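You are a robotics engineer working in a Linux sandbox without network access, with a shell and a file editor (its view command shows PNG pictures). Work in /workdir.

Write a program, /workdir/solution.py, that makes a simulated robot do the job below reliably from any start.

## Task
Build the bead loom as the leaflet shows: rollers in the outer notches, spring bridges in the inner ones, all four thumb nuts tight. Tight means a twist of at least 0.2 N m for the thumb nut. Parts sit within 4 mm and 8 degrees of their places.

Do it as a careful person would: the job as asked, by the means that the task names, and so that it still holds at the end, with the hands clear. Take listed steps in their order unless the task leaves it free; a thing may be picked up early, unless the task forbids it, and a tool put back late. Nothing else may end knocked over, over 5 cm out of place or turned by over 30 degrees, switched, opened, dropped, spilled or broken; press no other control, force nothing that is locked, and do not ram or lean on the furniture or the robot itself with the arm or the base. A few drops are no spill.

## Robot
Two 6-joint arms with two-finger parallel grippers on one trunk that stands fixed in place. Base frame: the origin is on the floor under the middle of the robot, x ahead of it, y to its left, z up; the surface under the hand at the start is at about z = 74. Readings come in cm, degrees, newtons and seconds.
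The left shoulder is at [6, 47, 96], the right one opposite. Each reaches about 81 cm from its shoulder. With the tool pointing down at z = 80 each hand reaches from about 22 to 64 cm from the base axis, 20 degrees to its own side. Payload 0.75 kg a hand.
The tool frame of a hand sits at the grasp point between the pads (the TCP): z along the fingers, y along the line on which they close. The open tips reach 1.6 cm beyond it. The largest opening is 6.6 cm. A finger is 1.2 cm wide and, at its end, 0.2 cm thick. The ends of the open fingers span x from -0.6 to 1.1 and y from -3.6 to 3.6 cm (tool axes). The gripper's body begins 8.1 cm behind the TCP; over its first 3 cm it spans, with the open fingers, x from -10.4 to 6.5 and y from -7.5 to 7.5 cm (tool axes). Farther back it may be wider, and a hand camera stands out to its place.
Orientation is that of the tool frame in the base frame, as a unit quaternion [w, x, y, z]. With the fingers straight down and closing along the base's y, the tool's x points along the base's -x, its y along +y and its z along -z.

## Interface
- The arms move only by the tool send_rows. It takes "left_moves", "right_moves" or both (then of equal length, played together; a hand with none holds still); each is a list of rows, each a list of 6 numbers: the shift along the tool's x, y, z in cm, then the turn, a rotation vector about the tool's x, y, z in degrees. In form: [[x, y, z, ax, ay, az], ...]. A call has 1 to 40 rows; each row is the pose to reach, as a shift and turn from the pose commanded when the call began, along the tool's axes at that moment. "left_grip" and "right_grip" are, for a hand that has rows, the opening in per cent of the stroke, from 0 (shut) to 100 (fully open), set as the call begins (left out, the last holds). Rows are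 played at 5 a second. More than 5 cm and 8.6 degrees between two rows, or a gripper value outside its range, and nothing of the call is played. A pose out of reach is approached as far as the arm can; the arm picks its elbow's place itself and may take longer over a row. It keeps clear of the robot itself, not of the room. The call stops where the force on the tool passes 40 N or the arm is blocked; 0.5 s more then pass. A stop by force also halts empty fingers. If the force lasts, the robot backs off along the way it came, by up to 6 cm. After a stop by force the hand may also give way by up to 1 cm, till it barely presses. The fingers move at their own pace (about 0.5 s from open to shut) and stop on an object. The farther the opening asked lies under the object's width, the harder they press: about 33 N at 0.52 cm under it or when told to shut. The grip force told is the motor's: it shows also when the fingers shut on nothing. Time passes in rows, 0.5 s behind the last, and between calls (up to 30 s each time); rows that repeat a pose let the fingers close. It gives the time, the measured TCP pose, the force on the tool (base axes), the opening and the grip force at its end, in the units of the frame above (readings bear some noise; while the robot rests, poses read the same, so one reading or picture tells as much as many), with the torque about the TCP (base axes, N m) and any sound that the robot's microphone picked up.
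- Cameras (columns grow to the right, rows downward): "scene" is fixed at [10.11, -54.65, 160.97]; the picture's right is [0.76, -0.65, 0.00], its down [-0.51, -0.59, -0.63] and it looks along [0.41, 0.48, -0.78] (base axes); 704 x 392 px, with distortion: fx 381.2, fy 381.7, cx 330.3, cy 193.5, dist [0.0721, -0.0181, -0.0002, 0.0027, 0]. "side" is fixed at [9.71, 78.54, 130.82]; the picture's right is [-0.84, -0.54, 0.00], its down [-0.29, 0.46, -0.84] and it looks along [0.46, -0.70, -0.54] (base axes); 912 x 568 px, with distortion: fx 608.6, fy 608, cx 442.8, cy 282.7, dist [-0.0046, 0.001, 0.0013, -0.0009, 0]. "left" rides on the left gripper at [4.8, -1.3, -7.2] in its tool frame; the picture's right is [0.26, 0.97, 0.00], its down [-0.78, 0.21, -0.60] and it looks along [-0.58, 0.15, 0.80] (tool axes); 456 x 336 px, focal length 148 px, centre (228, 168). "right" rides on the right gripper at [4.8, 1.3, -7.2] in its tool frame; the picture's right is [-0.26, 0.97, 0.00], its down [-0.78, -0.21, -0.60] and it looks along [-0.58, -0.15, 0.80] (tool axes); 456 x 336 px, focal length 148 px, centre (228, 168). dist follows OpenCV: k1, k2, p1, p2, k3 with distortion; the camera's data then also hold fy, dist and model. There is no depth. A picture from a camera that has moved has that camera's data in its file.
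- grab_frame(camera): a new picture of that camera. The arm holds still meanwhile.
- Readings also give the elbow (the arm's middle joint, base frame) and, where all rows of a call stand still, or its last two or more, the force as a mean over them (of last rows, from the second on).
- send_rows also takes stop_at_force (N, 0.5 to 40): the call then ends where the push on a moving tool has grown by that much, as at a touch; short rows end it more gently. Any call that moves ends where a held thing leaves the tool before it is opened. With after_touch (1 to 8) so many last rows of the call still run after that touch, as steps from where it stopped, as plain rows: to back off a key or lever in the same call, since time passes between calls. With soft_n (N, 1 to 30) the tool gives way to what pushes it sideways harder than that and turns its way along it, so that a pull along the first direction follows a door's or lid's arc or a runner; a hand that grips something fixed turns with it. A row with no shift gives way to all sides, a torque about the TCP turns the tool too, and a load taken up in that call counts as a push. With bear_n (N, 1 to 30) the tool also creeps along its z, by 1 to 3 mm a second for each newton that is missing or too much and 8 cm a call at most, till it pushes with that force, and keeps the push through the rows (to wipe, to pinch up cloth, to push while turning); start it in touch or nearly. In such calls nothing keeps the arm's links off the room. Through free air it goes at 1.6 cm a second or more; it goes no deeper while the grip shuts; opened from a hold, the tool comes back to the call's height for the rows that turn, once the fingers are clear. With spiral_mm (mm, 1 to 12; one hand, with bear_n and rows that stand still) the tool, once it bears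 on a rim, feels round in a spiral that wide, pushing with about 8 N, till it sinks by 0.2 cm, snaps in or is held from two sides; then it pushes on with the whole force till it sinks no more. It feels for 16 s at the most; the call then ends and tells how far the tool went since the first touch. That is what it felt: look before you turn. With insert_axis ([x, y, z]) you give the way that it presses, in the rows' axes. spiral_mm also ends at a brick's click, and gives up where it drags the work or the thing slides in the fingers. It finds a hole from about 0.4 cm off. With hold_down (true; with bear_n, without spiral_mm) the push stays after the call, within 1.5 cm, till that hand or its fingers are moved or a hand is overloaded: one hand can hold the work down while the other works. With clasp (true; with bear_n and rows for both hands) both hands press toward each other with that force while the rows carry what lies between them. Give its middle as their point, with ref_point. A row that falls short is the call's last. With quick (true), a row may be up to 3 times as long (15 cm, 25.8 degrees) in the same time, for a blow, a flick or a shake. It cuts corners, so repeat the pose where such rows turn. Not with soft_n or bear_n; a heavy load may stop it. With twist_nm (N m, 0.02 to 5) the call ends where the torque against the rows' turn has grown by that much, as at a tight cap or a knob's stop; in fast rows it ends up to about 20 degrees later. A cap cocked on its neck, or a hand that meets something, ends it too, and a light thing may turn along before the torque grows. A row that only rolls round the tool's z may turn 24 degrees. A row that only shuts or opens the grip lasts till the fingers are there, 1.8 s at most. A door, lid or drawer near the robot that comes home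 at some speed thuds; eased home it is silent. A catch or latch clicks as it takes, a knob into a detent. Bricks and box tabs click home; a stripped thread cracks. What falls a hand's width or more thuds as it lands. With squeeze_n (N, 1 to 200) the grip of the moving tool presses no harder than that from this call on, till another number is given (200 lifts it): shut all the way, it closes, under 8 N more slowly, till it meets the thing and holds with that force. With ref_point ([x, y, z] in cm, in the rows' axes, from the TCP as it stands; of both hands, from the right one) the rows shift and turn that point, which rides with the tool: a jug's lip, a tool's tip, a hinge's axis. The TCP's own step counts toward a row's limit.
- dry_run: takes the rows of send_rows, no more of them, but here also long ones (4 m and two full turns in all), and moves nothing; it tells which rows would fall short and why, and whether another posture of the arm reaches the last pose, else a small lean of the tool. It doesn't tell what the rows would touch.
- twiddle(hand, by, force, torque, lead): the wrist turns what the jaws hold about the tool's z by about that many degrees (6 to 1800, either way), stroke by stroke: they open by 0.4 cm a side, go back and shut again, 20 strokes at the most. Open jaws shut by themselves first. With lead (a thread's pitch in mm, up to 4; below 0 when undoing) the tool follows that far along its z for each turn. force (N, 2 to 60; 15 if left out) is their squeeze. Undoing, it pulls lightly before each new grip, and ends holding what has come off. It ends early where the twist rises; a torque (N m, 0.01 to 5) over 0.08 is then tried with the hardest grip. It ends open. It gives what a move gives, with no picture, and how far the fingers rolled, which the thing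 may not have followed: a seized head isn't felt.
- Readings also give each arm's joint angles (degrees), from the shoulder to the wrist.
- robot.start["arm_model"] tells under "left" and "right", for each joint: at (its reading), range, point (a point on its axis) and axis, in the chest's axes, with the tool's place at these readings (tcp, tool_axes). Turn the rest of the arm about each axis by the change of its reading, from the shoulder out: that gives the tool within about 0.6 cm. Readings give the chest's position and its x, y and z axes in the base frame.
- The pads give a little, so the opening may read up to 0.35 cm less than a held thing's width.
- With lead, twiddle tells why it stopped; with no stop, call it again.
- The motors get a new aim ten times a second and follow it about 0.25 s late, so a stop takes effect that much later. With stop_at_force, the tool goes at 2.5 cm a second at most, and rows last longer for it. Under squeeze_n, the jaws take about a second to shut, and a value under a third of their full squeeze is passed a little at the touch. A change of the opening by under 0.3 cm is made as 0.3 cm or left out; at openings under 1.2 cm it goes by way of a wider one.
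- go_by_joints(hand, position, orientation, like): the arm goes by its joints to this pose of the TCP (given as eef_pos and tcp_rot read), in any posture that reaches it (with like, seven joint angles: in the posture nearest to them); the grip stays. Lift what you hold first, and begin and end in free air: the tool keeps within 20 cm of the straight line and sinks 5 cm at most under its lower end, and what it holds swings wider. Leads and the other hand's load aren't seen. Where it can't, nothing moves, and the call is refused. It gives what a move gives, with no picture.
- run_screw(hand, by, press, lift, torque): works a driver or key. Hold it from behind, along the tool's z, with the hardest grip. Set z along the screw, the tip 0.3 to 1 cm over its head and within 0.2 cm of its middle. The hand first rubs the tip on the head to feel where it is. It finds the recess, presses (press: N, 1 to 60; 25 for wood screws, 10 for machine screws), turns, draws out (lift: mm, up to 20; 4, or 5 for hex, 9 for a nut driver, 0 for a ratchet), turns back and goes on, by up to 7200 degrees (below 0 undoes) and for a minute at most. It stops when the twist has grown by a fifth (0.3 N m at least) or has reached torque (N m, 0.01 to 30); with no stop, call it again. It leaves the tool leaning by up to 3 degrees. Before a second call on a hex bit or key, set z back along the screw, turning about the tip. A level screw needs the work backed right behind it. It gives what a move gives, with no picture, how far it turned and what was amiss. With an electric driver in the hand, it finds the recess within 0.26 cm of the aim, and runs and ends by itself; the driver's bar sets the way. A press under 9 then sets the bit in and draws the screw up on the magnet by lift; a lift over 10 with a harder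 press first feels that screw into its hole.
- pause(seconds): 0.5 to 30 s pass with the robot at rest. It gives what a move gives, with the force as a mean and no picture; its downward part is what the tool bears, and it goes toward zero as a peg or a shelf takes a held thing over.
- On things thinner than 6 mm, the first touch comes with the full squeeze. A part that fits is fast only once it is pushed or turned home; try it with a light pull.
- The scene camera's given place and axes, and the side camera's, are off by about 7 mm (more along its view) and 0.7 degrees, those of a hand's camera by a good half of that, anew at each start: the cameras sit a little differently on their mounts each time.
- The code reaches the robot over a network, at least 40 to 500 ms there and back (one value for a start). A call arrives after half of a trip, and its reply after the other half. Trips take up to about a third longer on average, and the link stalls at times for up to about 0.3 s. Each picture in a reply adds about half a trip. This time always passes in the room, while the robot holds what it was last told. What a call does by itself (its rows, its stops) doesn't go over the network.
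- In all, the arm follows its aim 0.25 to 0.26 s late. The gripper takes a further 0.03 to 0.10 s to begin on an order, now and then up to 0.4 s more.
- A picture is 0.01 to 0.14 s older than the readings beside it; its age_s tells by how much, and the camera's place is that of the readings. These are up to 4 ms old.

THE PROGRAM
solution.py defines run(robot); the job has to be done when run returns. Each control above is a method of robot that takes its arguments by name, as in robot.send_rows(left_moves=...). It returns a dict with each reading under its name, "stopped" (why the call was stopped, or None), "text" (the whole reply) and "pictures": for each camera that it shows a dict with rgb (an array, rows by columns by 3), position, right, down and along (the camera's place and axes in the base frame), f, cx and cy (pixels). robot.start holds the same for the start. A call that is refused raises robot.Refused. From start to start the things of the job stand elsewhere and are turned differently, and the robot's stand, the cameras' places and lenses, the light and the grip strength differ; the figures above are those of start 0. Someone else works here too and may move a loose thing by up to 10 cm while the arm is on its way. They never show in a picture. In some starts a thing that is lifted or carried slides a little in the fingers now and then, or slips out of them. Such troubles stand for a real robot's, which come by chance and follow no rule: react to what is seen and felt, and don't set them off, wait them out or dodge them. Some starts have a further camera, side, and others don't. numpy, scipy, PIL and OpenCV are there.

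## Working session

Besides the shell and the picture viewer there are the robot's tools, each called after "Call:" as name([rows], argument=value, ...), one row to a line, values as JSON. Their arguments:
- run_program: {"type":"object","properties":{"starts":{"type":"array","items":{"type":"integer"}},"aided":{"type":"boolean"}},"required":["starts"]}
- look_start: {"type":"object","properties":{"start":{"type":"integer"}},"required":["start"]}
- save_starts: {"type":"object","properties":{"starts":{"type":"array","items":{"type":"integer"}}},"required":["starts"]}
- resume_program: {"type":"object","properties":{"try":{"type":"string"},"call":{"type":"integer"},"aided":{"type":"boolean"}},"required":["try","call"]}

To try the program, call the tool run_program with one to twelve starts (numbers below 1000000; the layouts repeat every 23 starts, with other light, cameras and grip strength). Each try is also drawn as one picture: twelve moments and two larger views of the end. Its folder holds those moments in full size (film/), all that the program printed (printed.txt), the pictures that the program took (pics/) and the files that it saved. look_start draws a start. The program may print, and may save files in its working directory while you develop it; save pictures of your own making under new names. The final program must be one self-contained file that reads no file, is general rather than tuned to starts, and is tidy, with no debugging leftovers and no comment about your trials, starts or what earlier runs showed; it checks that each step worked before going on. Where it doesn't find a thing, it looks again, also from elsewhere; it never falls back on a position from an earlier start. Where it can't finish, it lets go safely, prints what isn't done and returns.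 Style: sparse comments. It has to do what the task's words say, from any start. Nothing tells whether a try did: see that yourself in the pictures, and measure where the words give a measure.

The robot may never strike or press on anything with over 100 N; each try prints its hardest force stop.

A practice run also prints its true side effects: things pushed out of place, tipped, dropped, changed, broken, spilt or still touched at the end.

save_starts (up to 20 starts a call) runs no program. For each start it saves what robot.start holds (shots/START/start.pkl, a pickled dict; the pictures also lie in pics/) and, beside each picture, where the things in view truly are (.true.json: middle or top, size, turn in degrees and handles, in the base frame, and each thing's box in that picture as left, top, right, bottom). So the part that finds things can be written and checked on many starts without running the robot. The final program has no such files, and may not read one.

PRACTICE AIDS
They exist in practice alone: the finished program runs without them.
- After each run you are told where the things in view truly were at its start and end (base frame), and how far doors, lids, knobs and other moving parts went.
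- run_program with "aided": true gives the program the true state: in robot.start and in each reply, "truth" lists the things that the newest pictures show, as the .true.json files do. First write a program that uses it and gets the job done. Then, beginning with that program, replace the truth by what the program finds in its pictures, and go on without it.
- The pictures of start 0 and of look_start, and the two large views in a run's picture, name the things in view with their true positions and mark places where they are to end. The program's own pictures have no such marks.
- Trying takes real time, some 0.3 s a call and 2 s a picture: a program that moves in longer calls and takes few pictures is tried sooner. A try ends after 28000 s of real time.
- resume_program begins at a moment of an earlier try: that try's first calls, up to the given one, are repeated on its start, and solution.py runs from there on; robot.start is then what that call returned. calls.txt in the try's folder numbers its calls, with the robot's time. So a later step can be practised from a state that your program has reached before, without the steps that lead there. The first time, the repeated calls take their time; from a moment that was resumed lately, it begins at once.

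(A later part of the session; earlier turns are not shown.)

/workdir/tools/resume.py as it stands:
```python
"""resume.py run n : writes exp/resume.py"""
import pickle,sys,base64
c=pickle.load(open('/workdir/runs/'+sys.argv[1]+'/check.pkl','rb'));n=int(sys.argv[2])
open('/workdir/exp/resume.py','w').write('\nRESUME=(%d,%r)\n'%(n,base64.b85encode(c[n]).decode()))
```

```bash
cd /workdir; tail -n +75 exp/dev.py | cut -c1-400; echo ------; cat tools/lib.py | cut -c1-300; echo -----; cat tools/label2.py | cut -c1-300; echo ----; cat tools/off.py tools/sv4.py tools/ed.py | cut -c1-300; ls runs/015_start6; ls data
```

```text
@_wrap(Job,'seen_pose')
def _(old,s,part,views):
    T=old(s,part,views);o=None if T is None else offset(part.T,T,part.shape.middle)
    if len(views)==1 or o is None or o[2]>.25: say('   seen',part.kind,o,np.round(views[0].support(part,s.scene.bodies())) if views else '')
    return T
@_wrap(Job,'free_hands')
def _(old,s):
    e=sys.exc_info()[1]
    if e: say('TROUBLE',e if isinstance(e,Trouble) else traceback.format_exc());DEV['tr'].append(str(e)[:40])
    old(s)
@_wrap(Arm,'twist')
def _(old,s): t=old(s);DEV['tw'].append(round(float(t),2));return t
@_wrap(Job,'tighten')
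def _(old,s,seat):
    DEV['tw']=[];b=s.base_state()
    try: old(s,seat)
    finally: say('NUT',seat.T[:2,3],seat.tight,DEV['tw'],'base moved',s.base_state()-b,'truth',true_seat(s,seat.part))
@_wrap(Worker,'hand_over')
def _(old,s,arm,place):
    o=s.other(arm);say('HANDOVER',place.T[:3,3],'q',arm.joints(place.T@inv(arm.held.T)).round(),o.joints(place.T@place.grasp.T).round(),'gap %.1f'%hand_gap(inv(arm.held.T),arm.grasp.opening,place.grasp.T,place.grasp.opening));old(s,arm,place)
@_wrap(Worker,'close_on')
def _(old,s,arm,part,g):
    try: old(s,arm,part,g)
    finally:
        if abs(arm.read('opening')-g.width+.1)>.12: say('  closed at',arm.read('opening'),'for',g.width)
CHECK={}
def checkpoint(J):
    S=J.scene;B=S.bodies()
    CHECK[DEV['n']]=dict(bodies=[(b.kind,b.T,b.on is S.base) for b in B],seats=[(B.index(s.part) if s.part in B else None,s.tight) for s in J.seats],front=S.front,corner=S.corner,
        field=zlib.compress(np.clip(S.field*4,-120,120).round().astype(np.int8).tobytes()),shape=S.field.shape,arms=[{k:getattr(a,k) for k in('slack','mount','sag','fix','command','lead','lost')} for a in J.arms])
    CHECK[DEV['n']]=pickle.dumps((CHECK[DEV['n']],{k:v for k,v in J.link.state.items() if k in('arm_model','chest position')}));say('checkpoint')
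for _n in('fit_part','tighten','move_base'):
    if hasattr(Job,_n):
        @_wrap(Job,_n)
        def _(old,s,*a):
            if not any(x.held for x in s.arms): checkpoint(s)
            return old(s,*a)
def restore(J):
    c,_=pickle.loads(base64.b85decode(RESUME[1]));DEV['n']=RESUME[0];S=J.scene=Scene.__new__(Scene);B=[Body(k,T) for k,T,_ in c['bodies']];S.base,S.mats,S.parts,S.views=B[0],B[1:3],B[3:],[]
    for b,(_,_,on) in zip(B,c['bodies']): b.on=S.base if on else None
    for s,(i,t) in zip(J.seats,c['seats']): s.part,s.tight=i and B[i],t
    S.front,S.corner,S.field=c['front'],c['corner'],np.frombuffer(zlib.decompress(c['field']),np.int8).reshape(c['shape'])/4
    for a,d in zip(J.arms,c['arms']): vars(a).update(d)
@_wrap(Job,'__init__')
def _(old,s,robot):
    if 'RESUME' in globals():
        for k,v in pickle.loads(base64.b85decode(RESUME[1]))[1].items(): robot.start.setdefault(k,v)
    old(s,robot)
    if 'RESUME' in globals():
        restore(s);s.review=lambda:vars(s).pop('review')
_run=run
def run(robot):
    try: _run(robot)
    except Exception: traceback.print_exc(file=OUT);print(traceback.format_exc()[-300:])
    finally: pickle.dump(LOG,open('log.pkl','wb'));pickle.dump(CHECK,open('check.pkl','wb'));OUT.close();print('seated',''.join(s.kind[0] if s.part else '-' for s in DEV['job'].seats),'cpu %.0f'%time.process_time())
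------
import os; os.environ.setdefault('OPENBLAS_NUM_THREADS','1')
import sys,time
from common import *
for f in sorted(glob.glob('/workdir/src/[a-g]_*.py')): exec(compile(open(f).read(),f,'exec'))
np.set_printoptions(precision=2,suppress=True,linewidth=200)
from scipy.spatial import ConvexHull
SHAPES['leaflet']=Shape([block((0, 0.2), 21.0, (0, 29.8))], step=1.0)
KIND={'loom base':'base','loom cheek':'cheek','warp roller':'roller','spring bridge':'bridge','clamp bar':'bar','thumb nut':'nut'}
def finger_pieces(o):
    out=[]
    def sec(z,a,b,s,t=None):
        L=1.6-z;t=min(.16+.42*L,2.3) if t is None else t
        return [[x,s*(o/2+y),z] for x in(a,b) for y in(.096*L,t)]
    for s in SIGNS:
        for pc in[[(1.6,-.146,.828),(-.3,-.817,1.216)],[(-.3,-.817,.22),(-5.2,-2.55,-1.55),(-5.7,-2.4,-1.7)],[(-.3,.22,1.216),(-4.,1.03,1.97)],[(-4.,1.03,1.97),(-4.3,1.07,2.15),(-5.0,1.9,3.1),(-5.7,1.8,3.1)],[(-5.55,-1.8,1.8),(-9,-1.8,1.8)]]:
            out.append(np.array(sum([sec(z,a,b,s) for z,a,b in pc],[])))
    return out
UV=np.stack(np.meshgrid(np.arange(456.),np.arange(336.)),-1)
def finger_depth(M,o,f=148.1):
    D=(np.concatenate([(UV-[228,168])/f,np.ones((336,456,1))],-1).reshape(-1,3)@M[:3,:3].T).astype('f');e=M[:3,3];best=np.full(len(D),np.inf,'f');lo=100*456
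    for V in finger_pieces(o):
        eq=np.unique(ConvexHull(V).equations.round(5),axis=0).astype('f');den=D[lo:]@eq[:,:3].T;num=-(eq[:,:3]@e+eq[:,3]).astype('f');den[abs(den)<1e-7]=1e-7;t=num/den
        t0=np.where(den<0,t,0).max(1);t1=np.where(den>0,t,np.inf).min(1);best[lo:]=np.where(t0<t1,np.minimum(best[lo:],t0),best[lo:])
    return best.reshape(336,456)
def overlay(v,bodies,s=3,gamma=1):
    im=cv2.resize((255*(v.rgb/255)**gamma).astype(np.uint8),None,fx=s,fy=s,interpolation=cv2.INTER_CUBIC)
    for b in bodies:
        P,u,n,l,rim=v.edges(b,bodies);c=v.clear[u[:,1].astype(int),u[:,0].astype(int)]>.5
        for (x,y),r in zip(((u+.5)*s-.5)[c],rim[c]): cv2.circle(im,(int(round(x)),int(round(y))),0 if s<3 else 1,(0,255,0) if r else (0,255,255),-1)
    return im
def render(v,bodies):
    depth=np.full((336,456),np.inf);idx=np.full((336,456),-1);eye=v.camera()[:3,3]
    for i,b in enumerate(bodies):
        T=b.pose(v);u,z=v.project(apply(T,list(itertools.product(*zip(b.shape.low,b.shape.high)))))
        if z.max()<1: continue
        x0,y0=np.clip(u.min(0)-2,0,[456,336]).astype(int);x1,y1=np.clip(u.max(0)+3,0,[456,336]).astype(int)
        if z.min()<1: x0,y0,x1,y1=0,0,456,336
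        if x1<=x0 or y1<=y0: continue
        t=b.shape.hit(apply(inv(T),eye),v.rays(UV[y0:y1,x0:x1].reshape(-1,2))@T[:3,:3]).reshape(y1-y0,x1-x0);m=t<depth[y0:y1,x0:x1]
        depth[y0:y1,x0:x1][m]=t[m];idx[y0:y1,x0:x1][m]=i
    return idx,depth
def mosaic(ims,n):
    ims=list(ims);ims+=[np.zeros_like(ims[0])]*(-len(ims)%n);return np.vstack([np.hstack(ims[i:i+n]) for i in range(0,len(ims),n)])
def finger_masks(M,o,f=148.1):
    """depth of the exact lower finger, mask of the rough whole"""
    def one(pcs):
        D=(np.concatenate([(UV-[228,168])/f,np.ones((336,456,1))],-1).reshape(-1,3)@M[:3,:3].T).astype('f');e=M[:3,3];best=np.full(len(D),np.inf,'f');lo=90*456
        for V in pcs:
            eq=np.unique(ConvexHull(V).equations.round(5),axis=0).astype('f');den=D[lo:]@eq[:,:3].T;num=-(eq[:,:3]@e+eq[:,3]).astype('f');den[abs(den)<1e-7]=1e-7;t=num/den
            t0=np.where(den<0,t,0).max(1);t1=np.where(den>0,t,np.inf).min(1);best[lo:]=np.where(t0<t1,np.minimum(best[lo:],t0),best[lo:])
        return best.reshape(336,456)
    P=finger_pieces(o);a=one([P[0],P[2],P[5],P[7]]);return a,one([P[i] for i in(1,3,4,6,8,9)])
_fm={}
PAL=np.array([[0,0,0],[120,90,40],[40,60,200],[255,255,255],[255,160,0],[200,0,0],[0,220,0],[0,220,220],[255,0,255],[255,255,0],[110,110,110]]+[[60,0,80]]*245,np.uint8)
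def make_label(v,bodies,doubt=()):
    idx,depth=render(v,bodies);rgb=cv2.GaussianBlur(v.rgb,(0,0),1.2)
    lab=np.array([CLASS[b.kind] for b in bodies]+[0],np.uint8)[idx]
    mats=[b for b in bodies if b.kind=='mat'];front=min(m.T[0,3] for m in mats)-11.8-12;by=np.mean([m.T[1,3] for m in mats])
    D=v.rays(UV);e=v.camera()[:3,3];t=(74-e[2])/np.minimum(D[...,2],-1e-3);P=e+t[...,None]*D
    key=(v.arm.mount.tobytes(),round(v.opening*20))
    if key not in _fm:
        if len(_fm)>40:_fm.clear()
        _fm[key]=finger_masks(v.arm.mount,v.opening)
    fa,fb=_fm[key];rough=np.isfinite(fb).astype(np.uint8);wide=cv2.dilate(rough,np.ones((19,19)))>0;core=cv2.erode(rough,np.ones((13,13)))>0
    on=(P[...,0]>front+2)&(P[...,0]<front+62)&(abs(P[...,1]-by)<62);s=(rgb[...,0]-rgb[...,2])/(rgb[...,0]+rgb[...,2]+20)
    m=on&(idx<0)&~wide&~np.isfinite(fa)&(P[...,0]<front+38)&(abs(P[...,1]-by)<40);med=np.median(s[m]) if m.sum()>300 else .33
    free=idx<0;lab[free]=255;lab[free&(s<.42*med)]=0;lab[free&on&(s>.66*med)]=1;lab[free&(P[...,0]<front-3)]=0
    for p,r in doubt:
        u,z=v.project(np.array([p]));dist=np.linalg.norm(np.cross(unit(D),p-e),axis=-1);lab[(dist<r)&(D@(p-e)>0)]=255
    tip=fa<depth+.15;dark=np.median(rgb[core|tip].reshape(-1,3).max(1))
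    big=np.isin(lab,(2,3,4))&(rgb.max(2)<dark*1.15)&(s<.35*med)&(lab!=2);lab[cv2.erode(big.astype(np.uint8),np.ones((3,3)))>0]=255
    grey=(s<.45*med)&(rgb.max(2)<dark*1.5+8);near=~(depth<cv2.erode(np.minimum(fb,99).astype('f'),np.ones((19,19)))-.3)
    lab[wide&near&(grey|(rough>0))]=255;lab[near&(core&(rgb.max(2)<dark*2.2+15)|(rough>0)&grey)]=10;lab[tip]=10
    return lab
def show_label(rgb,lab):
    c=PAL[lab];out=(rgb*.55+c*.45).astype(np.uint8);return out
-----
"""labels from dev logs of aided runs: believed bodies checked against the truth"""
from off import *
def truth_hyps(t):
    k=KIND[t['name']];S=SHAPES[k];R=rot(Z*(t['yaw']+(90 if k in('roller','bridge') else 0)));tl=t['tilt']
    if k=='roller' or tl<=1: Rs=[R]
    elif k=='nut': Rs=[rot(heading(a)*tl) for a in range(0,360,30)] if tl<179 else [UPSIDE_DOWN]
    else: Rs=[rot(heading(a+t['yaw'])*tl)@R for a in range(0,360,45)]
    return k,[pose(np.array(t['centre'])-R@S.middle,R) for R in Rs]
def label_view(v,e):
    B=bodies_of(e);st=[s for _,_,s in e['bodies']];tr=[t for t in e['truth'] if t['name'] in KIND];doubt=[];out=B[:3];pri={};q=[]
    tb=[t for t in tr if t['name']=='loom base'];d=np.zeros(3)
    if tb:
        d=(B[0].centre()-tb[0]['centre'])*[1,1,0]
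        if np.linalg.norm(d)>1.3 or abs((rotvec(B[0].T)[2]-tb[0]['yaw']+90)%180-90)>3: return None
    left=[t for t in tr if t['name']!='loom base']
    for b,s in zip(B[3:],st[3:]):
        c=[t for t in left if KIND[t['name']]==b.kind];t=min(c,key=lambda t:np.linalg.norm(b.centre()-d-t['centre'])) if c else None
        dist=np.linalg.norm(b.centre()-d-t['centre']) if t else 99
        tl=angle(b.T[:3,2],Z);tl=min(tl,180-tl) if b.kind=='bar' else tl;tt=t and (min(t['tilt'],180-t['tilt']) if b.kind=='bar' else t['tilt'])
        if dist<(.45 if s=='seat' else .9) and (b.kind=='roller' or abs(tl-tt)<8):
            left.remove(t);out.append(b)
            if s!='held':
                if s=='seat': b.T=shifted(b.T,(t['centre']+d-b.centre())*[.6,.6,1])
                pri[b]=(b.T,[.1,.1,.06,1.5,1.5,2.5],np.eye(3))
        elif dist>2.5 and b.kind=='nut' and len(e['truth'])>=16: out.append(b);q.append(b)
        elif dist>2.5 and not v.inside(*v.project(b.centre()),-30): out.append(b)
    if pri: adjust([v],list(pri),pri,[3,2,2],out,play=0)
    for t in left:
        k,H=truth_hyps(t);res=[]
        for T in sorted(H,key=lambda T:-v.support(Body(k,shifted(T,d)),out)[0])[:2]:
            b=Body(k,shifted(T,d));adjust([v],[b],{b:(b.T,[.2,.2,.1,2,2,2],np.eye(3))},[4,3,2],out,play=0);f,l=v.support(b,out);res.append((f/(l+3),b))
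        s,b=max(res,key=lambda r:r[0])
        if s>.6: out.append(b)
        else: doubt.append((np.array(t['centre'])+d,SHAPES[k].radius+.4))
    for b in q:
        f,l=v.support(b,out)
        if f<.55*l: out.remove(b);doubt.append((b.centre(),2.2))
    f,l=v.support(B[0],out)
    if f<.4*l-10: return None
    lab=make_label(v,out,doubt);idx,_=render(v,out);free=(idx<0)&(lab!=10)
    lf=v.prob[CLASS['leaflet']];lab[free&(lf>.1)]=255;lab[free&(lf>.7)]=3
    if sum(b.kind=='nut' for b in out)<4: lab[cv2.dilate((v.prob[CLASS['nut']]>.3).astype(np.uint8),np.ones((5,5))).astype(bool)&(lab!=9)&(lab!=10)]=255
    return lab
def job(d):
    log=load(d);J=job_of(log);ims=[];labs=[];last=None
    for e in log:
        if not e.get('bodies') or not e.get('truth'): continue
        if e.get('survey') and rng.random()<float(os.environ.get('DROP',.5)): continue
        lab=label_view(view_of(J,e),e)
        if lab is not None: ims.append(e['pic']['rgb']);labs.append(lab)
    np.savez_compressed('/workdir/data/'+os.path.basename(d)+'.npz',rgb=np.array(ims),lab=np.array(labs));print(d,len(log),len(ims),flush=True)
rng=np.random.default_rng(0)
if __name__=='__main__':
    from multiprocessing import Pool
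    cv2.setNumThreads(1)
    with Pool(2) as P: P.map(job,sys.argv[1:],1)
----
"""offline job from a run's log"""
import os; os.environ.setdefault('OPENBLAS_NUM_THREADS','1')
from lib import *
exec(compile(''.join(open(f).read() for f in sorted(glob.glob('/workdir/src/[h-y]_*.py'))),'h-y','exec'))
WEIGHTS=open(os.environ.get('NET','/workdir/nets/net.txt')).read()
def load(d):
    log=pickle.load(open(d+'/log.pkl','rb'))
    for e in log:
        if isinstance(e['pic']['rgb'],bytes): e['pic']['rgb']=cv2.imdecode(np.frombuffer(e['pic']['rgb'],np.uint8),1)
    return log
class Fake:
    def __init__(s,st): s.start=st
def job_of(log,i=0):
    return Job(Fake(log[i]['state']))
def view_of(J,e,fitted=True):
    arm=J.arms[e['cam']=='right'];J.link.state=dict(e['state'])
    if 'mount' in e: arm.mount,arm.slack=e['mount'],e['slack']
    v=View(e['pic'],arm,arm.reading(),arm.read('opening'),J.segment(e['pic']['rgb']));v.e=e
    if fitted and 'tool' in e: v.tool=e['tool']
    return v
def bodies_of(e): return [Body(k,T) for k,T,_ in e['bodies']]
def scene_of(J,es):
    """the logged scene of these survey entries"""
    S=Scene.__new__(Scene);S.views=[view_of(J,e) for e in es];B=bodies_of(es[-1]);S.base,S.mats,S.parts=B[0],B[1:3],B[3:]
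    for b,(k,T,st) in zip(B,es[-1]['bodies']):
        if st=='seat':
            b.on,b.T=S.base,inv(S.base.T)@T;min([s for s in J.seats if s.kind==k],key=lambda s:gap(s.T,b.T)[0]).part=b
    S.map_clutter();J.scene=S;return S
"""sv4.py run n1,n2.. [scale] : overlay of logged bodies"""
from off import *
log=load('../runs/'+sys.argv[1]);J=job_of(log);ims=[];s=int(sys.argv[3]) if len(sys.argv)>3 else 2
crop=[int(a) for a in sys.argv[4].split(',')] if len(sys.argv)>4 else [0,0,456,336]
for n in map(int,sys.argv[2].split(',')):
    e=min(log,key=lambda e:abs(e['n']-n));v=view_of(J,e);cut=lambda im:im[crop[1]*s:crop[3]*s,crop[0]*s:crop[2]*s]
    mode=os.environ.get('M','o')
    if 'r' in mode: ims.append(cut(overlay(v,[],s,.7)))
    if 'o' in mode: ims.append(cut(overlay(v,bodies_of(e) if e.get('bodies') else [],s,.7)))
    if 'n' in mode: ims.append(cut(cv2.resize(show_label(e['pic']['rgb'],v.prob.argmax(0)),None,fx=s,fy=s,interpolation=0)))
save('a',mosaic(ims,int(os.environ.get('C',2))))
import os
os.chdir('/workdir')
def sub(p,*pairs):
    s=open(p).read()
    for a,b in pairs:
        assert s.count(a)==1,(p,a,s.count(a))
        s=s.replace(a,b)
    open(p,'w').write(s)
calls.txt
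check.pkl
dev.txt
film.png
printed.txt
solution.py
005_start2.npz
005_start2_l.npy
005_start2_r.npy
005_start4.npz
005_start4_l.npy
005_start4_r.npy
005_start6.npz
005_start6_l.npy
005_start6_r.npy
006_start0.npz
006_start0_l.npy
006_start0_r.npy
006_start11.npz
006_start11_l.npy
006_start11_r.npy
006_start12.npz
006_start12_l.npy
006_start12_r.npy
006_start13.npz
006_start13_l.npy
006_start13_r.npy
006_start18.npz
006_start18_l.npy
006_start18_r.npy
006_start20.npz
006_start20_l.npy
006_start20_r.npy
006_start22.npz
006_start22_l.npy
006_start22_r.npy
006_start3.npz
006_start3_l.npy
006_start3_r.npy
006_start7.npz
006_start7_l.npy
006_start7_r.npy
006_start8.npz
006_start8_l.npy
006_start8_r.npy
012_start1_l.npy
012_start21_l.npy
012_start4.npz
012_start4_l.npy
012_start9_l.npy
```

```bash
cd /workdir && ls -la data | awk '{print $5,$9}' | column -c 200; ls -la runs/*/log.pkl | awk '{print $5,$9}' | column -c 200; cat tools/train.py | cut -c1-260
```

```text
# python3 train.py steps lr out [init]
from lib import *
from scipy.linalg.blas import sgemm
from concurrent.futures import ThreadPoolExecutor
cv2.setNumThreads(1);f32=np.float32;NC=len(CLASSES)
def init(rng):
    P=[]
    for i,(k,m,n) in enumerate(LAYERS):
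        g=.4 if (k==3 and m==n) else .5 if i>=10 else 1
        P+=[(rng.normal(0,g*np.sqrt(2/(k*k*m)),(k,k,m,n))).astype(f32),np.zeros(n,f32)]
    return P
def fold(x): N,h,w,c=x.shape;return x.reshape(N,h//2,2,w//2,2,c).swapaxes(2,3).reshape(N,h//2,w//2,4*c)
def unfold(x): N,h,w,c=x.shape;return x.reshape(N,h,w,2,2,c//4).swapaxes(2,3).reshape(N,2*h,2*w,c//4)
def padded(x,d):
    N,h,w,c=x.shape;p=np.zeros((N,h+2*d,w+2*d,c),f32);p[:,d:-d,d:-d]=x;return p
def corr(p,K,d):
    N,H,W,c=p.shape;n=K.shape[-1];F=p.reshape(-1,c);o=d*W+d;M=len(F)-2*o;out=np.empty((len(F),n),f32);B=2048;tmp=np.empty((B,n),f32)
    offs=[i*d*W+j*d for i in range(3) for j in range(3)];K=K.reshape(9,c,n)
    for s in range(0,M,B):
        e=min(M,s+B);acc=out[o+s:o+e];np.matmul(F[s:e],K[0],out=acc);t=tmp[:e-s]
        for k in range(1,9): np.matmul(F[s+offs[k]:e+offs[k]],K[k],out=t);acc+=t
    return out.reshape(N,H,W,n)[:,d:-d,d:-d]
class Net:
    def __init__(s,P): s.P=P
    def conv(s,x,relu,d=1):
        i=s.i;s.i+=2;K,b=s.P[i],s.P[i+1]
        if len(K)==1: p=x;y=(x.reshape(-1,x.shape[-1])@K[0,0]).reshape(*x.shape[:3],-1);y+=b
        else: p=padded(x,d);y=corr(p,K,d)+b
        if relu: np.maximum(y,0,out=y)
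        def back(g,need=True):
            if relu: g=g*(y>0)
            G=g.reshape(-1,g.shape[-1]);s.G[i+1]=np.ones(len(G),f32)@G
            if len(K)==1: s.G[i]=(p.reshape(len(G),-1).T@G)[None,None];return (G@K[0,0].T).reshape(p.shape)
            q=padded(g,d);W=p.shape[2];F=p.reshape(-1,p.shape[-1]);Q=q.reshape(len(F),-1);o=d*W+d;M=len(F)-2*o;acc=np.zeros(K.shape,f32)
            for a in range(0,M,1024):
                e=min(M,a+1024)
                for u in range(3):
                    for v in range(3): k=u*d*W+v*d;acc[u,v]+=F[a+k:e+k].T@Q[o+a:o+e]
            s.G[i]=acc
            if need: return corr(q,np.ascontiguousarray(K[::-1,::-1].swapaxes(2,3)),d)
        return y,back
    def run(s,x,lab=None,wt=None):
        s.i=0;s.G=[None]*len(s.P);sk=[];T=[]
        for l in range(3):
            a,b1=s.conv(fold(x),1);r,b2=s.conv(a,1);x=a+r;sk.append(x);T.append((b1,b2))
        x,bd=s.conv(fold(x),1);mid=[]
        for d in(1,2,4): r,b=s.conv(x,1,d);x=x+r;mid.append(b)
        U=[]
        for k in sk[::-1]:
            y,b1=s.conv(x,0);x=k+np.array([cv2.resize(m,k.shape[2:0:-1]) for m in y]);r,b2=s.conv(x,1);x=x+r;U.append((b1,b2))
        y,bo=s.conv(x,0);N,h,w,_=y.shape;z=np.ascontiguousarray(y.reshape(-1,NC).T);z-=z.max(0);np.exp(z,out=z);z/=z.sum(0)
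        if lab is None: return unfold(z.T.reshape(N,h,w,-1))
        L=fold(lab[...,None]).ravel();Wt=fold(wt[...,None]).ravel()*(L<NC);L=np.minimum(L,NC-1);ix=np.arange(len(L));p=z[L,ix];Wt=(Wt/len(L)).astype(f32)
        loss=-(Wt*np.log(p+1e-9)).sum();z[L,ix]-=1;z*=Wt;g=bo(np.ascontiguousarray(z.T).reshape(y.shape));gs=[]
        for b1,b2 in U[::-1]:
            g=g+b2(g);gs.append(g);k=np.array([.25,.75,.75,.25],f32)
            g=b1(np.array([cv2.sepFilter2D(m,-1,k,k,anchor=(1,1),borderType=cv2.BORDER_REPLICATE)[::2,::2] for m in g]))
        for b in mid[::-1]: g=g+b(g)
        g=unfold(bd(g))
        for l in(2,1,0):
            g=g+gs[l];g=g+T[l][1](g);g=T[l][0](g,l>0) if l==0 else unfold(T[l][0](g))
        return loss,s.G
def prep(rgb):
    x=np.log(rgb+f32(12));g=x.mean(-1,keepdims=True);return (1.5*(g-4.6)+4*(x-g)).astype(f32)
def pack(P,levels=40):
    out=b''
    for K,b in zip(P[::2],P[1::2]):
        sc=np.maximum(np.abs(K).max((0,1,2))/127,K.std((0,1,2))/(levels/5)).astype(np.float16);sc=np.maximum(sc,np.float16(1e-4));out+=sc.tobytes()+b.astype(np.float16).tobytes()+np.clip(np.round(K/sc.astype(f32)),-127,127).astype(np.int8).tobytes()
    c=zlib.compressobj(9,strategy=zlib.Z_HUFFMAN_ONLY);return base64.b85encode(c.compress(out)+c.flush()).decode()
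CW,CH=224,160
def sample_one(rng,D):
    R,L=D[rng.choice(len(D),p=PW)];i=rng.integers(len(R));rgb,lab=np.array(R[i]),np.array(L[i])
    if rng.random()<PASTE:
        for _ in range(rng.integers(1,6)):
            j=int(np.clip(i+rng.integers(-8,9),0,len(R)-1));c=rng.integers(5,10);n,cc,st,cen=cv2.connectedComponentsWithStats((L[j]==c).astype(np.uint8))
            if n<2: continue
            k=1+st[1:,4].argmax();tg=np.argwhere(lab[::4,::4]==4)*4 if rng.random()<.6 else []
            y,x=tg[rng.integers(len(tg))] if len(tg) else (rng.uniform(20,220),rng.uniform(100,356))
            M=cv2.getRotationMatrix2D(tuple(cen[k]),rng.uniform(0,360),rng.uniform(.8,1.6));M[:,2]+=np.array([x,y])-cen[k]
            m=cv2.warpAffine((cc==k).astype(f32),M,(456,336))*((lab!=10)&(lab!=255));rgb=(rgb*(1-m[...,None])+m[...,None]*cv2.warpAffine(np.array(R[j]),M,(456,336))).astype(np.uint8);lab[m>.5]=c
    r=rng.random();pts=np.argwhere(lab[::3,::3]==rng.integers(5,10))*3 if r<.6 else []
    c=pts[rng.integers(len(pts))][::-1]+rng.uniform(-1,1,2)*[80,55] if len(pts) else np.array([rng.uniform(90,366),rng.uniform(60,270) if r>.85 else rng.uniform(60,160)])
    c=np.clip(c,[90,60],[366,276]);plain=rng.random()<.4
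    if plain: M=np.array([[1.,0,0],[0,1,0]]);c=np.clip(c,[CW/2,CH/2],[456-CW/2,336-CH/2]).round()
    else: M=cv2.getRotationMatrix2D(tuple(map(float,c)),rng.normal(0,12) if rng.random()<.7 else rng.uniform(0,360),np.exp(rng.uniform(-.25,.35)))
    M[:,2]+=np.array([CW/2,CH/2])-c
    im=cv2.warpAffine(rgb,M,(CW,CH),flags=cv2.INTER_CUBIC,borderMode=cv2.BORDER_REPLICATE).astype(f32);lb=cv2.warpAffine(lab,M,(CW,CH),flags=cv2.INTER_NEAREST,borderValue=255)
    if rng.random()<.5: im,lb=im[:,::-1],lb[:,::-1]
    if rng.random()<.4: im=cv2.GaussianBlur(im,(0,0),rng.uniform(.4,1.1))
    g=im.mean(2,keepdims=True);im=np.maximum(g+(im-g)*f32(np.exp(rng.normal(0,.13))),0)
    t=rng.normal(0,.05);im=255*(im/255)**f32(np.exp(rng.normal(0,.1)))*(np.exp(rng.normal(0,.2)+rng.normal(0,.025,3)+[t,0,-t])).astype(f32)
    if rng.random()<.3: im=im*np.exp(cv2.resize(rng.normal(0,.15,(4,5)).astype(f32),(CW,CH),interpolation=cv2.INTER_CUBIC))[...,None]
    if rng.random()<.5: im=im+rng.standard_normal(im.shape,f32)*f32(rng.uniform(0,5))
    lb=np.ascontiguousarray(lb);part=((lb>=5)&(lb<=9)).astype(np.uint8);k=np.ones((5,5));edge=(cv2.dilate(lb,k)!=cv2.erode(lb,k))&(cv2.dilate(lb,k)<255)
    return prep(np.clip(im,0,255)),lb,(1+3*cv2.dilate(part,np.ones((9,9)))+2*edge).astype(f32)
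def load_data(files):
    D=[]
    for f in files:
        c=f[:-4]
        if not os.path.exists(c+'_r.npy') or os.path.getmtime(c+'_r.npy')<os.path.getmtime(f): d=np.load(f);np.save(c+'_r.npy',d['rgb']);np.save(c+'_l.npy',d['lab'])
        D.append((np.load(c+'_r.npy',mmap_mode='r'),np.load(c+'_l.npy',mmap_mode='r')))
    return D
def iou(P,D,n=20):
    C=np.zeros((NC,NC))
    for R,L in D:
        for i in range(0,len(R),max(1,len(R)//n)):
            p=Net(P).run(prep(np.pad(R[i],[(0,0),(0,8),(0,0)],'edge'))[None])[0,:,:456].argmax(-1);m=L[i]<NC;C+=np.bincount(L[i][m].astype(int)*NC+p[m],minlength=NC*NC).reshape(NC,NC)
    return np.diag(C)/(C.sum(0)+C.sum(1)-np.diag(C)+1)
if __name__=='__main__':
    steps,lr,out=int(sys.argv[1]),float(sys.argv[2]),sys.argv[3];rng=np.random.default_rng();P=pickle.load(open(sys.argv[4],'rb')) if len(sys.argv)>4 else init(rng)
    fs=sorted(glob.glob('/workdir/data/*.npz'));val=[f for f in fs if any(v in f for v in os.environ.get('VAL','006_start20').split(','))];D=load_data([f for f in fs if f not in val]);V=load_data(val)
    PW=np.array([len(r) for r,_ in D],float)**.5;PW/=PW.sum();PASTE=float(os.environ.get('PASTE',.3));NT=int(os.environ.get('NT',2))
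    m=[np.zeros_like(p) for p in P];v=[np.zeros_like(p) for p in P];rngs=rng.spawn(NT);pool=ThreadPoolExecutor(NT);t0=time.time();run=0
    def work(r):
        S=[sample_one(r,D) for _ in range(6//NT)];return Net(P).run(*[np.array(a) for a in zip(*S)])
    for t in range(1,steps+1):
        res=list(pool.map(work,rngs));G=[sum(g)/NT for g in zip(*[r[1] for r in res])];run+=sum(r[0] for r in res)/NT
        nrm=np.sqrt(sum((g*g).sum() for g in G));avg=nrm if t==1 else .98*avg+.02*min(nrm,3*avg);k=f32(min(1,1.5*avg/nrm));a=lr*min(1,t/150)*min(1,(1-t/steps)/.6+.01)
        for p,g,mm,vv in zip(P,G,m,v):
            g=g*k;mm+=.1*(g-mm);vv+=.01*(g*g-vv);p-=f32(a)*(mm/f32(1-.9**t)/(np.sqrt(vv/f32(1-.99**t))+1e-8)+(.03*p if p.ndim>1 else 0))
        if t%1000==0 or t==steps or t==20:
            print(t,'%.0fs loss %.3f'%(time.time()-t0,run/(t%1000 or 1000)),iou(P,V) if V else '',flush=True);run=0;pickle.dump(P,open(out,'wb'))
    open(out+'.txt','w').write(pack(P))bash: column: command not found
bash: column: command not found
```

```bash
cd /workdir && ls -la data | awk '{printf "%s:%dM ", $9,$5/1e6}'; echo; ls -la runs/*/log.pkl | awk '{printf "%s:%dM ", $9,$5/1e6}'; echo; df -h /workdir /tmp | cat; ls runs/013_start1 runs/014_start1; find runs -name '*.png' | wc -l
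```

```text
:0M .:0M ..:0M 005_start2.npz:16M 005_start2_l.npy:7M 005_start2_r.npy:23M 005_start4.npz:16M 005_start4_l.npy:8M 005_start4_r.npy:24M 005_start6.npz:16M 005_start6_l.npy:8M 005_start6_r.npy:24M 006_start0.npz:17M 006_start0_l.npy:8M 006_start0_r.npy:24M 006_start11.npz:18M 006_start11_l.npy:8M 006_start11_r.npy:24M 006_start12.npz:16M 006_start12_l.npy:8M 006_start12_r.npy:24M 006_start13.npz:17M 006_start13_l.npy:8M 006_start13_r.npy:24M 006_start18.npz:18M 006_start18_l.npy:8M 006_start18_r.npy:24M 006_start20.npz:17M 006_start20_l.npy:8M 006_start20_r.npy:24M 006_start22.npz:15M 006_start22_l.npy:8M 006_start22_r.npy:24M 006_start3.npz:16M 006_start3_l.npy:8M 006_start3_r.npy:24M 006_start7.npz:15M 006_start7_l.npy:7M 006_start7_r.npy:23M 006_start8.npz:17M 006_start8_l.npy:8M 006_start8_r.npy:24M 012_start1_l.npy:21M 012_start21_l.npy:23M 012_start4.npz:35M 012_start4_l.npy:18M 012_start9_l.npy:20M 
runs/004_start0/log.pkl:5M runs/005_start2/log.pkl:24M runs/005_start4/log.pkl:25M runs/005_start6/log.pkl:25M runs/006_start0/log.pkl:25M runs/006_start11/log.pkl:25M runs/006_start12/log.pkl:25M runs/006_start13/log.pkl:25M runs/006_start18/log.pkl:25M runs/006_start20/log.pkl:25M runs/006_start22/log.pkl:25M runs/006_start3/log.pkl:25M runs/006_start7/log.pkl:24M runs/006_start8/log.pkl:25M runs/011_start1/log.pkl:11M runs/011_start4/log.pkl:11M runs/011_start9/log.pkl:13M runs/013_start15/log.pkl:35M runs/013_start21/log.pkl:39M runs/013_start5/log.pkl:27M runs/014_start1/log.pkl:15M runs/015_start12/log.pkl:39M 
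Filesystem      Size  Used Avail Use% Mounted on
/dev/vda        252G  2.9G   79G   4% /
/dev/vda        252G  2.9G   79G   4% /
runs/013_start1:
calls.txt
check.pkl
dev.txt
film.png
printed.txt
solution.py

runs/014_start1:
calls.txt
check.pkl
dev.txt
film.png
log.pkl
printed.txt
solution.py
41
```

```bash
cd /workdir && grep -v "checkpoint" runs/015_start6/dev.txt | awk -F'[][ ]' '$2>=420 && $2<=700' | cut -c1-190 | head -90
```

```text
[434 905s] survey 15 base [ 37.16  -6.09 -82.01] stretch 55.7 front 29.0 [[37.7, -6.4, -82.0]] [ 0.4  0.6 -0.9 -0.4  2.6  2.5] [-0.9  0.4 -0.9  3.8  1.8  0.6]
[436 915s] inspect cheek [ 36.56 -32.41  76.78] up [0.   0.03 1.  ] moved [0.14 1.61] fix [-0.08  0.03  0.02 -0.04  0.11  0.06]
[436 915s] take right cheek tilt 10 cost 0.0 w 1.8 q [ 27. -54. 102.  -3.  52.  -1.]
[444 925s]   held [-0.08 -0.02 -0.02 -0.85  1.17  0.46] support [135. 211.] open 1.73
[444 925s] TROUBLE there is nowhere to put the cheek
[445 928s] set_down [ 36.59 -32.49  74.03] [0.   0.03 1.  ] tilt 9
[491 1017s] survey 15 base [ 37.06  -5.98 -81.91] stretch 55.5 front 29.0 [[37.7, -6.4, -82.0]] [ 0.4  0.3 -0.1 -0.4  2.1  2.5] [-0.7  0.6 -0.7  3.8  1.4  0.7]
[493 1028s] inspect cheek [ 36.36 -32.29  76.78] up [-0.01 -0.02  1.  ] moved [0.1  1.28] fix [-0.02  0.08 -0.01 -0.09  0.11  0.2 ]
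[493 1028s] take right cheek tilt 11 cost 0.0 w 1.8 q [ 27. -54. 102.  -3.  52.  -2.]
[499 1036s]   held [-0.02 -0.11 -0.12  1.81  0.93  0.89] support [135. 219.] open 1.73
[501 1044s]     misfit [ 0.14 -0.96  8.99 -0.29 -0.24  0.12] F [-1.7, -4.8, -0.1]
[508 1053s]     misfit [-0.08  0.15  7.44  0.31  0.45 -0.13] F [-0.1, -0.9, -2.3]
[509 1056s]     misfit [-0.18  0.29  7.41  0.61  0.69  0.26] F [-5.5, -7.6, 5.9]
[510 1062s]   > send_rows {'bear_n': 6, 'spiral_mm': 4} | the right tool went since the first touch: [-0.17, -0.15, -3.54] / stopped in row 2 (right hand): it sank and bears again, or is hel
[511 1062s]   held [-0.05  0.   -0.02  1.   -2.12 -0.36] support [181. 258.] open 1.73
[511 1062s]     misfit [ 0.   -0.07  3.88 -1.09 -3.11  0.6 ] F [-5.2, -7.0, -1.1]
[513 1067s]     misfit [-0.04 -0.02  0.41 -0.26 -0.01 -0.13] F [-0.2, -0.8, 3.1]
[514 1069s]     misfit [-0.05  0.06  0.39 -0.26  0.16 -0.29] F [-8.5, -12.4, 11.8]
[516 1072s]   held [-0.02  0.04 -0.05  0.05 -0.4  -0.1 ] support [193. 256.] open 1.73
[516 1072s]     misfit [-0.02  0.06  0.41 -0.14 -0.21 -0.36] F [-1.6, -2.9, 7.0]
[520 1077s]     misfit [ 0.05  0.03  0.09 -0.17 -0.1   0.4 ] F [-6.1, -6.7, -0.4]
[522 1078s]     misfit [-0.01  0.01  0.24 -0.45 -0.08  0.21] F [-5.5, -8.4, 0.3]
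[526 1083s]    seen cheek [-0.05  0.07  0.    0.67 -0.07  0.12] [121. 180.]
[526 1083s] SEATED cheek [-10.    4.8] truth (array([-0.01,  0.14, -0.05]), 0.0, 0)
[530 1095s] inspect roller [29.72 36.46 75.09] up [-0. -0.  1.] moved [0.12 0.3 ] fix [-0.08 -0.21  0.01  0.21  0.1  -0.03]
[530 1095s] take left roller tilt 0 cost 0.0 w 2.2 q [-24. -64. 129.  -1.  25.  88.]
[539 1105s]   held [ 0.    0.03 -0.1   0.01 -1.4  -0.45] support [ 25. 112.] open 2.05
[541 1114s]    base True [0.29 0.37] support 31 108
[541 1114s]   held [ 0.33  0.03  0.19 -0.22 10.12 -1.59] support [ 49. 117.] open 2.05
[541 1114s]     misfit [-0.42  0.12  2.67 -8.84  1.21  2.03] F [0.8, 0.0, 1.1]
[543 1116s]    base True [0.32 0.54] support 12 57
[543 1116s]   held [0. 0. 0. 0. 0. 0.] support [ 47. 106.] open 2.05
[545 1120s]     misfit [-0.    0.15  1.07  0.07 -0.11  0.23] F [0.1, 1.2, 4.2]
[547 1123s]     misfit [ 0.08  0.27  0.81  0.39 -0.45 -0.13] F [-2.3, 3.0, 17.5]
[548 1125s]     misfit [ 0.12  0.33  0.8   0.72 -0.81 -0.26] F [-3.7, 6.8, 19.1]
[550 1128s]   held [ 0.44 -0.   -0.4   0.52  9.61  1.56] support [ 47. 101.] open 2.05
[550 1128s]     misfit [ 0.61 -0.11  1.04 -9.04 -0.35 -1.26] F [-0.8, 1.9, 8.5]
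[552 1130s]   held [ 0.21  0.01 -0.19 -0.16  2.67 -0.42] support [52. 98.] open 2.05
[557 1137s]     misfit [ 0.    0.19  0.43  0.18 -0.49  0.13] F [-3.1, 3.1, 10.6]
[558 1139s]     misfit [ 0.03  0.24  0.41  0.54 -0.53  0.25] F [-5.1, 8.7, 14.4]
[560 1142s]   held [-0.05 -0.02 -0.36  0.02 11.13 -0.02] support [36. 74.] open 2.05
[560 1142s]     misfit [  0.06   0.09   0.84 -10.96  -0.23   0.35] F [-2.3, 3.9, 7.0]
[562 1144s]   held [-0.12 -0.01 -0.1   0.1   4.19  0.13] support [31. 58.] open 2.05
[567 1151s]     misfit [ 0.04  0.07  0.53  0.77  0.03 -0.45] F [-1.5, 2.5, 12.1]
[568 1154s]     misfit [ 0.08  0.1   0.51  0.88 -0.09 -0.48] F [-3.8, 7.1, 18.2]
[570 1156s]   held [-0.04  0.   -0.11 -0.22  7.18 -0.24] support [23. 54.] open 2.05
[570 1156s]     misfit [ 0.07 -0.    0.68 -6.58 -0.14  0.17] F [-1.8, 5.0, 11.2]
[572 1158s]   held [-0.13 -0.03 -0.05  0.37  5.05  0.33] support [27. 57.] open 2.05
[577 1165s]     misfit [ 0.29  0.3   0.89  0.54 -0.41 -0.24] F [-2.5, 9.6, 18.3]
[578 1168s]     misfit [ 0.35  0.42  0.88  1.06 -0.87 -0.17] F [-3.7, 8.6, 21.0]
[580 1170s]   held [-0.22  0.01 -0.13 -0.12  5.64 -0.09] support [24. 49.] open 2.05
[580 1170s]     misfit [ 0.24  0.37  1.09 -5.16 -1.57  0.2 ] F [-0.4, 5.3, 12.2]
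[580 1170s] TROUBLE the roller does not go into its seat
[581 1173s] set_down [41.  42.5 75.1] [0. 0. 1.] tilt 54
[584 1186s]   held [ 0.01  0.01 -0.07 -0.07  0.66 -0.05] support [24. 48.] open 2.05
[629 1276s] survey 15 base [ 37.08  -6.06 -82.11] stretch 55.6 front 29.0 [[37.7, -6.3, -82.0]] [ 0.1  0.4 -0.4 -0.4  2.2  2.2] [-0.9  0.2 -0.5  3.8  1.5  0.6]
[631 1288s] inspect roller [41.13 42.77 75.08] up [-0.  0.  1.] moved [0.11 1.1 ] fix [-0.1   0.01  0.07  0.    0.13 -0.14]
[631 1288s] take left roller tilt 0 cost 0.0 w 2.2 q [ -7. -54. 108.   0.  36. -66.]
[637 1294s]   held [-0.05  0.03 -0.12 -0.    0.47 -0.05] support [ 94. 124.] open 2.05
[639 1301s]     misfit [-0.15  0.71  3.45  1.77  0.35  0.49] F [0.2, -0.1, 1.6]
[645 1310s]     misfit [-0.04 -0.02  0.7  -0.27  0.21 -0.27] F [-0.2, 0.7, 0.4]
[647 1313s]     misfit [ 0.08  0.11  0.01  0.18 -0.15 -0.25] F [0.6, -0.1, 0.5]
[649 1314s]     misfit [ 0.04  0.08 -0.05  0.26 -0.2  -0.19] F [-0.9, 2.6, 3.7]
[653 1319s]    seen roller [ 0.07  0.01  0.01 -0.75  0.   -0.3 ] [ 65. 125.]
[653 1319s] SEATED roller [-11.9   0. ] truth (array([ 0.11,  0.14, -0.01]), -1.0, 165)
[653 1319s] TROUBLE no loose roller is in sight
[693 1395s] survey 15 base [ 37.16  -6.   -82.12] stretch 55.6 front 29.0 [[37.7, -6.3, -82.0]] [ 0.2  0.2 -0.1 -0.3  2.1  2.3] [-0.8  0.3 -0.5  3.7  1.4  0.7]
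[693 1395s] TROUBLE no loose roller is in sight
```

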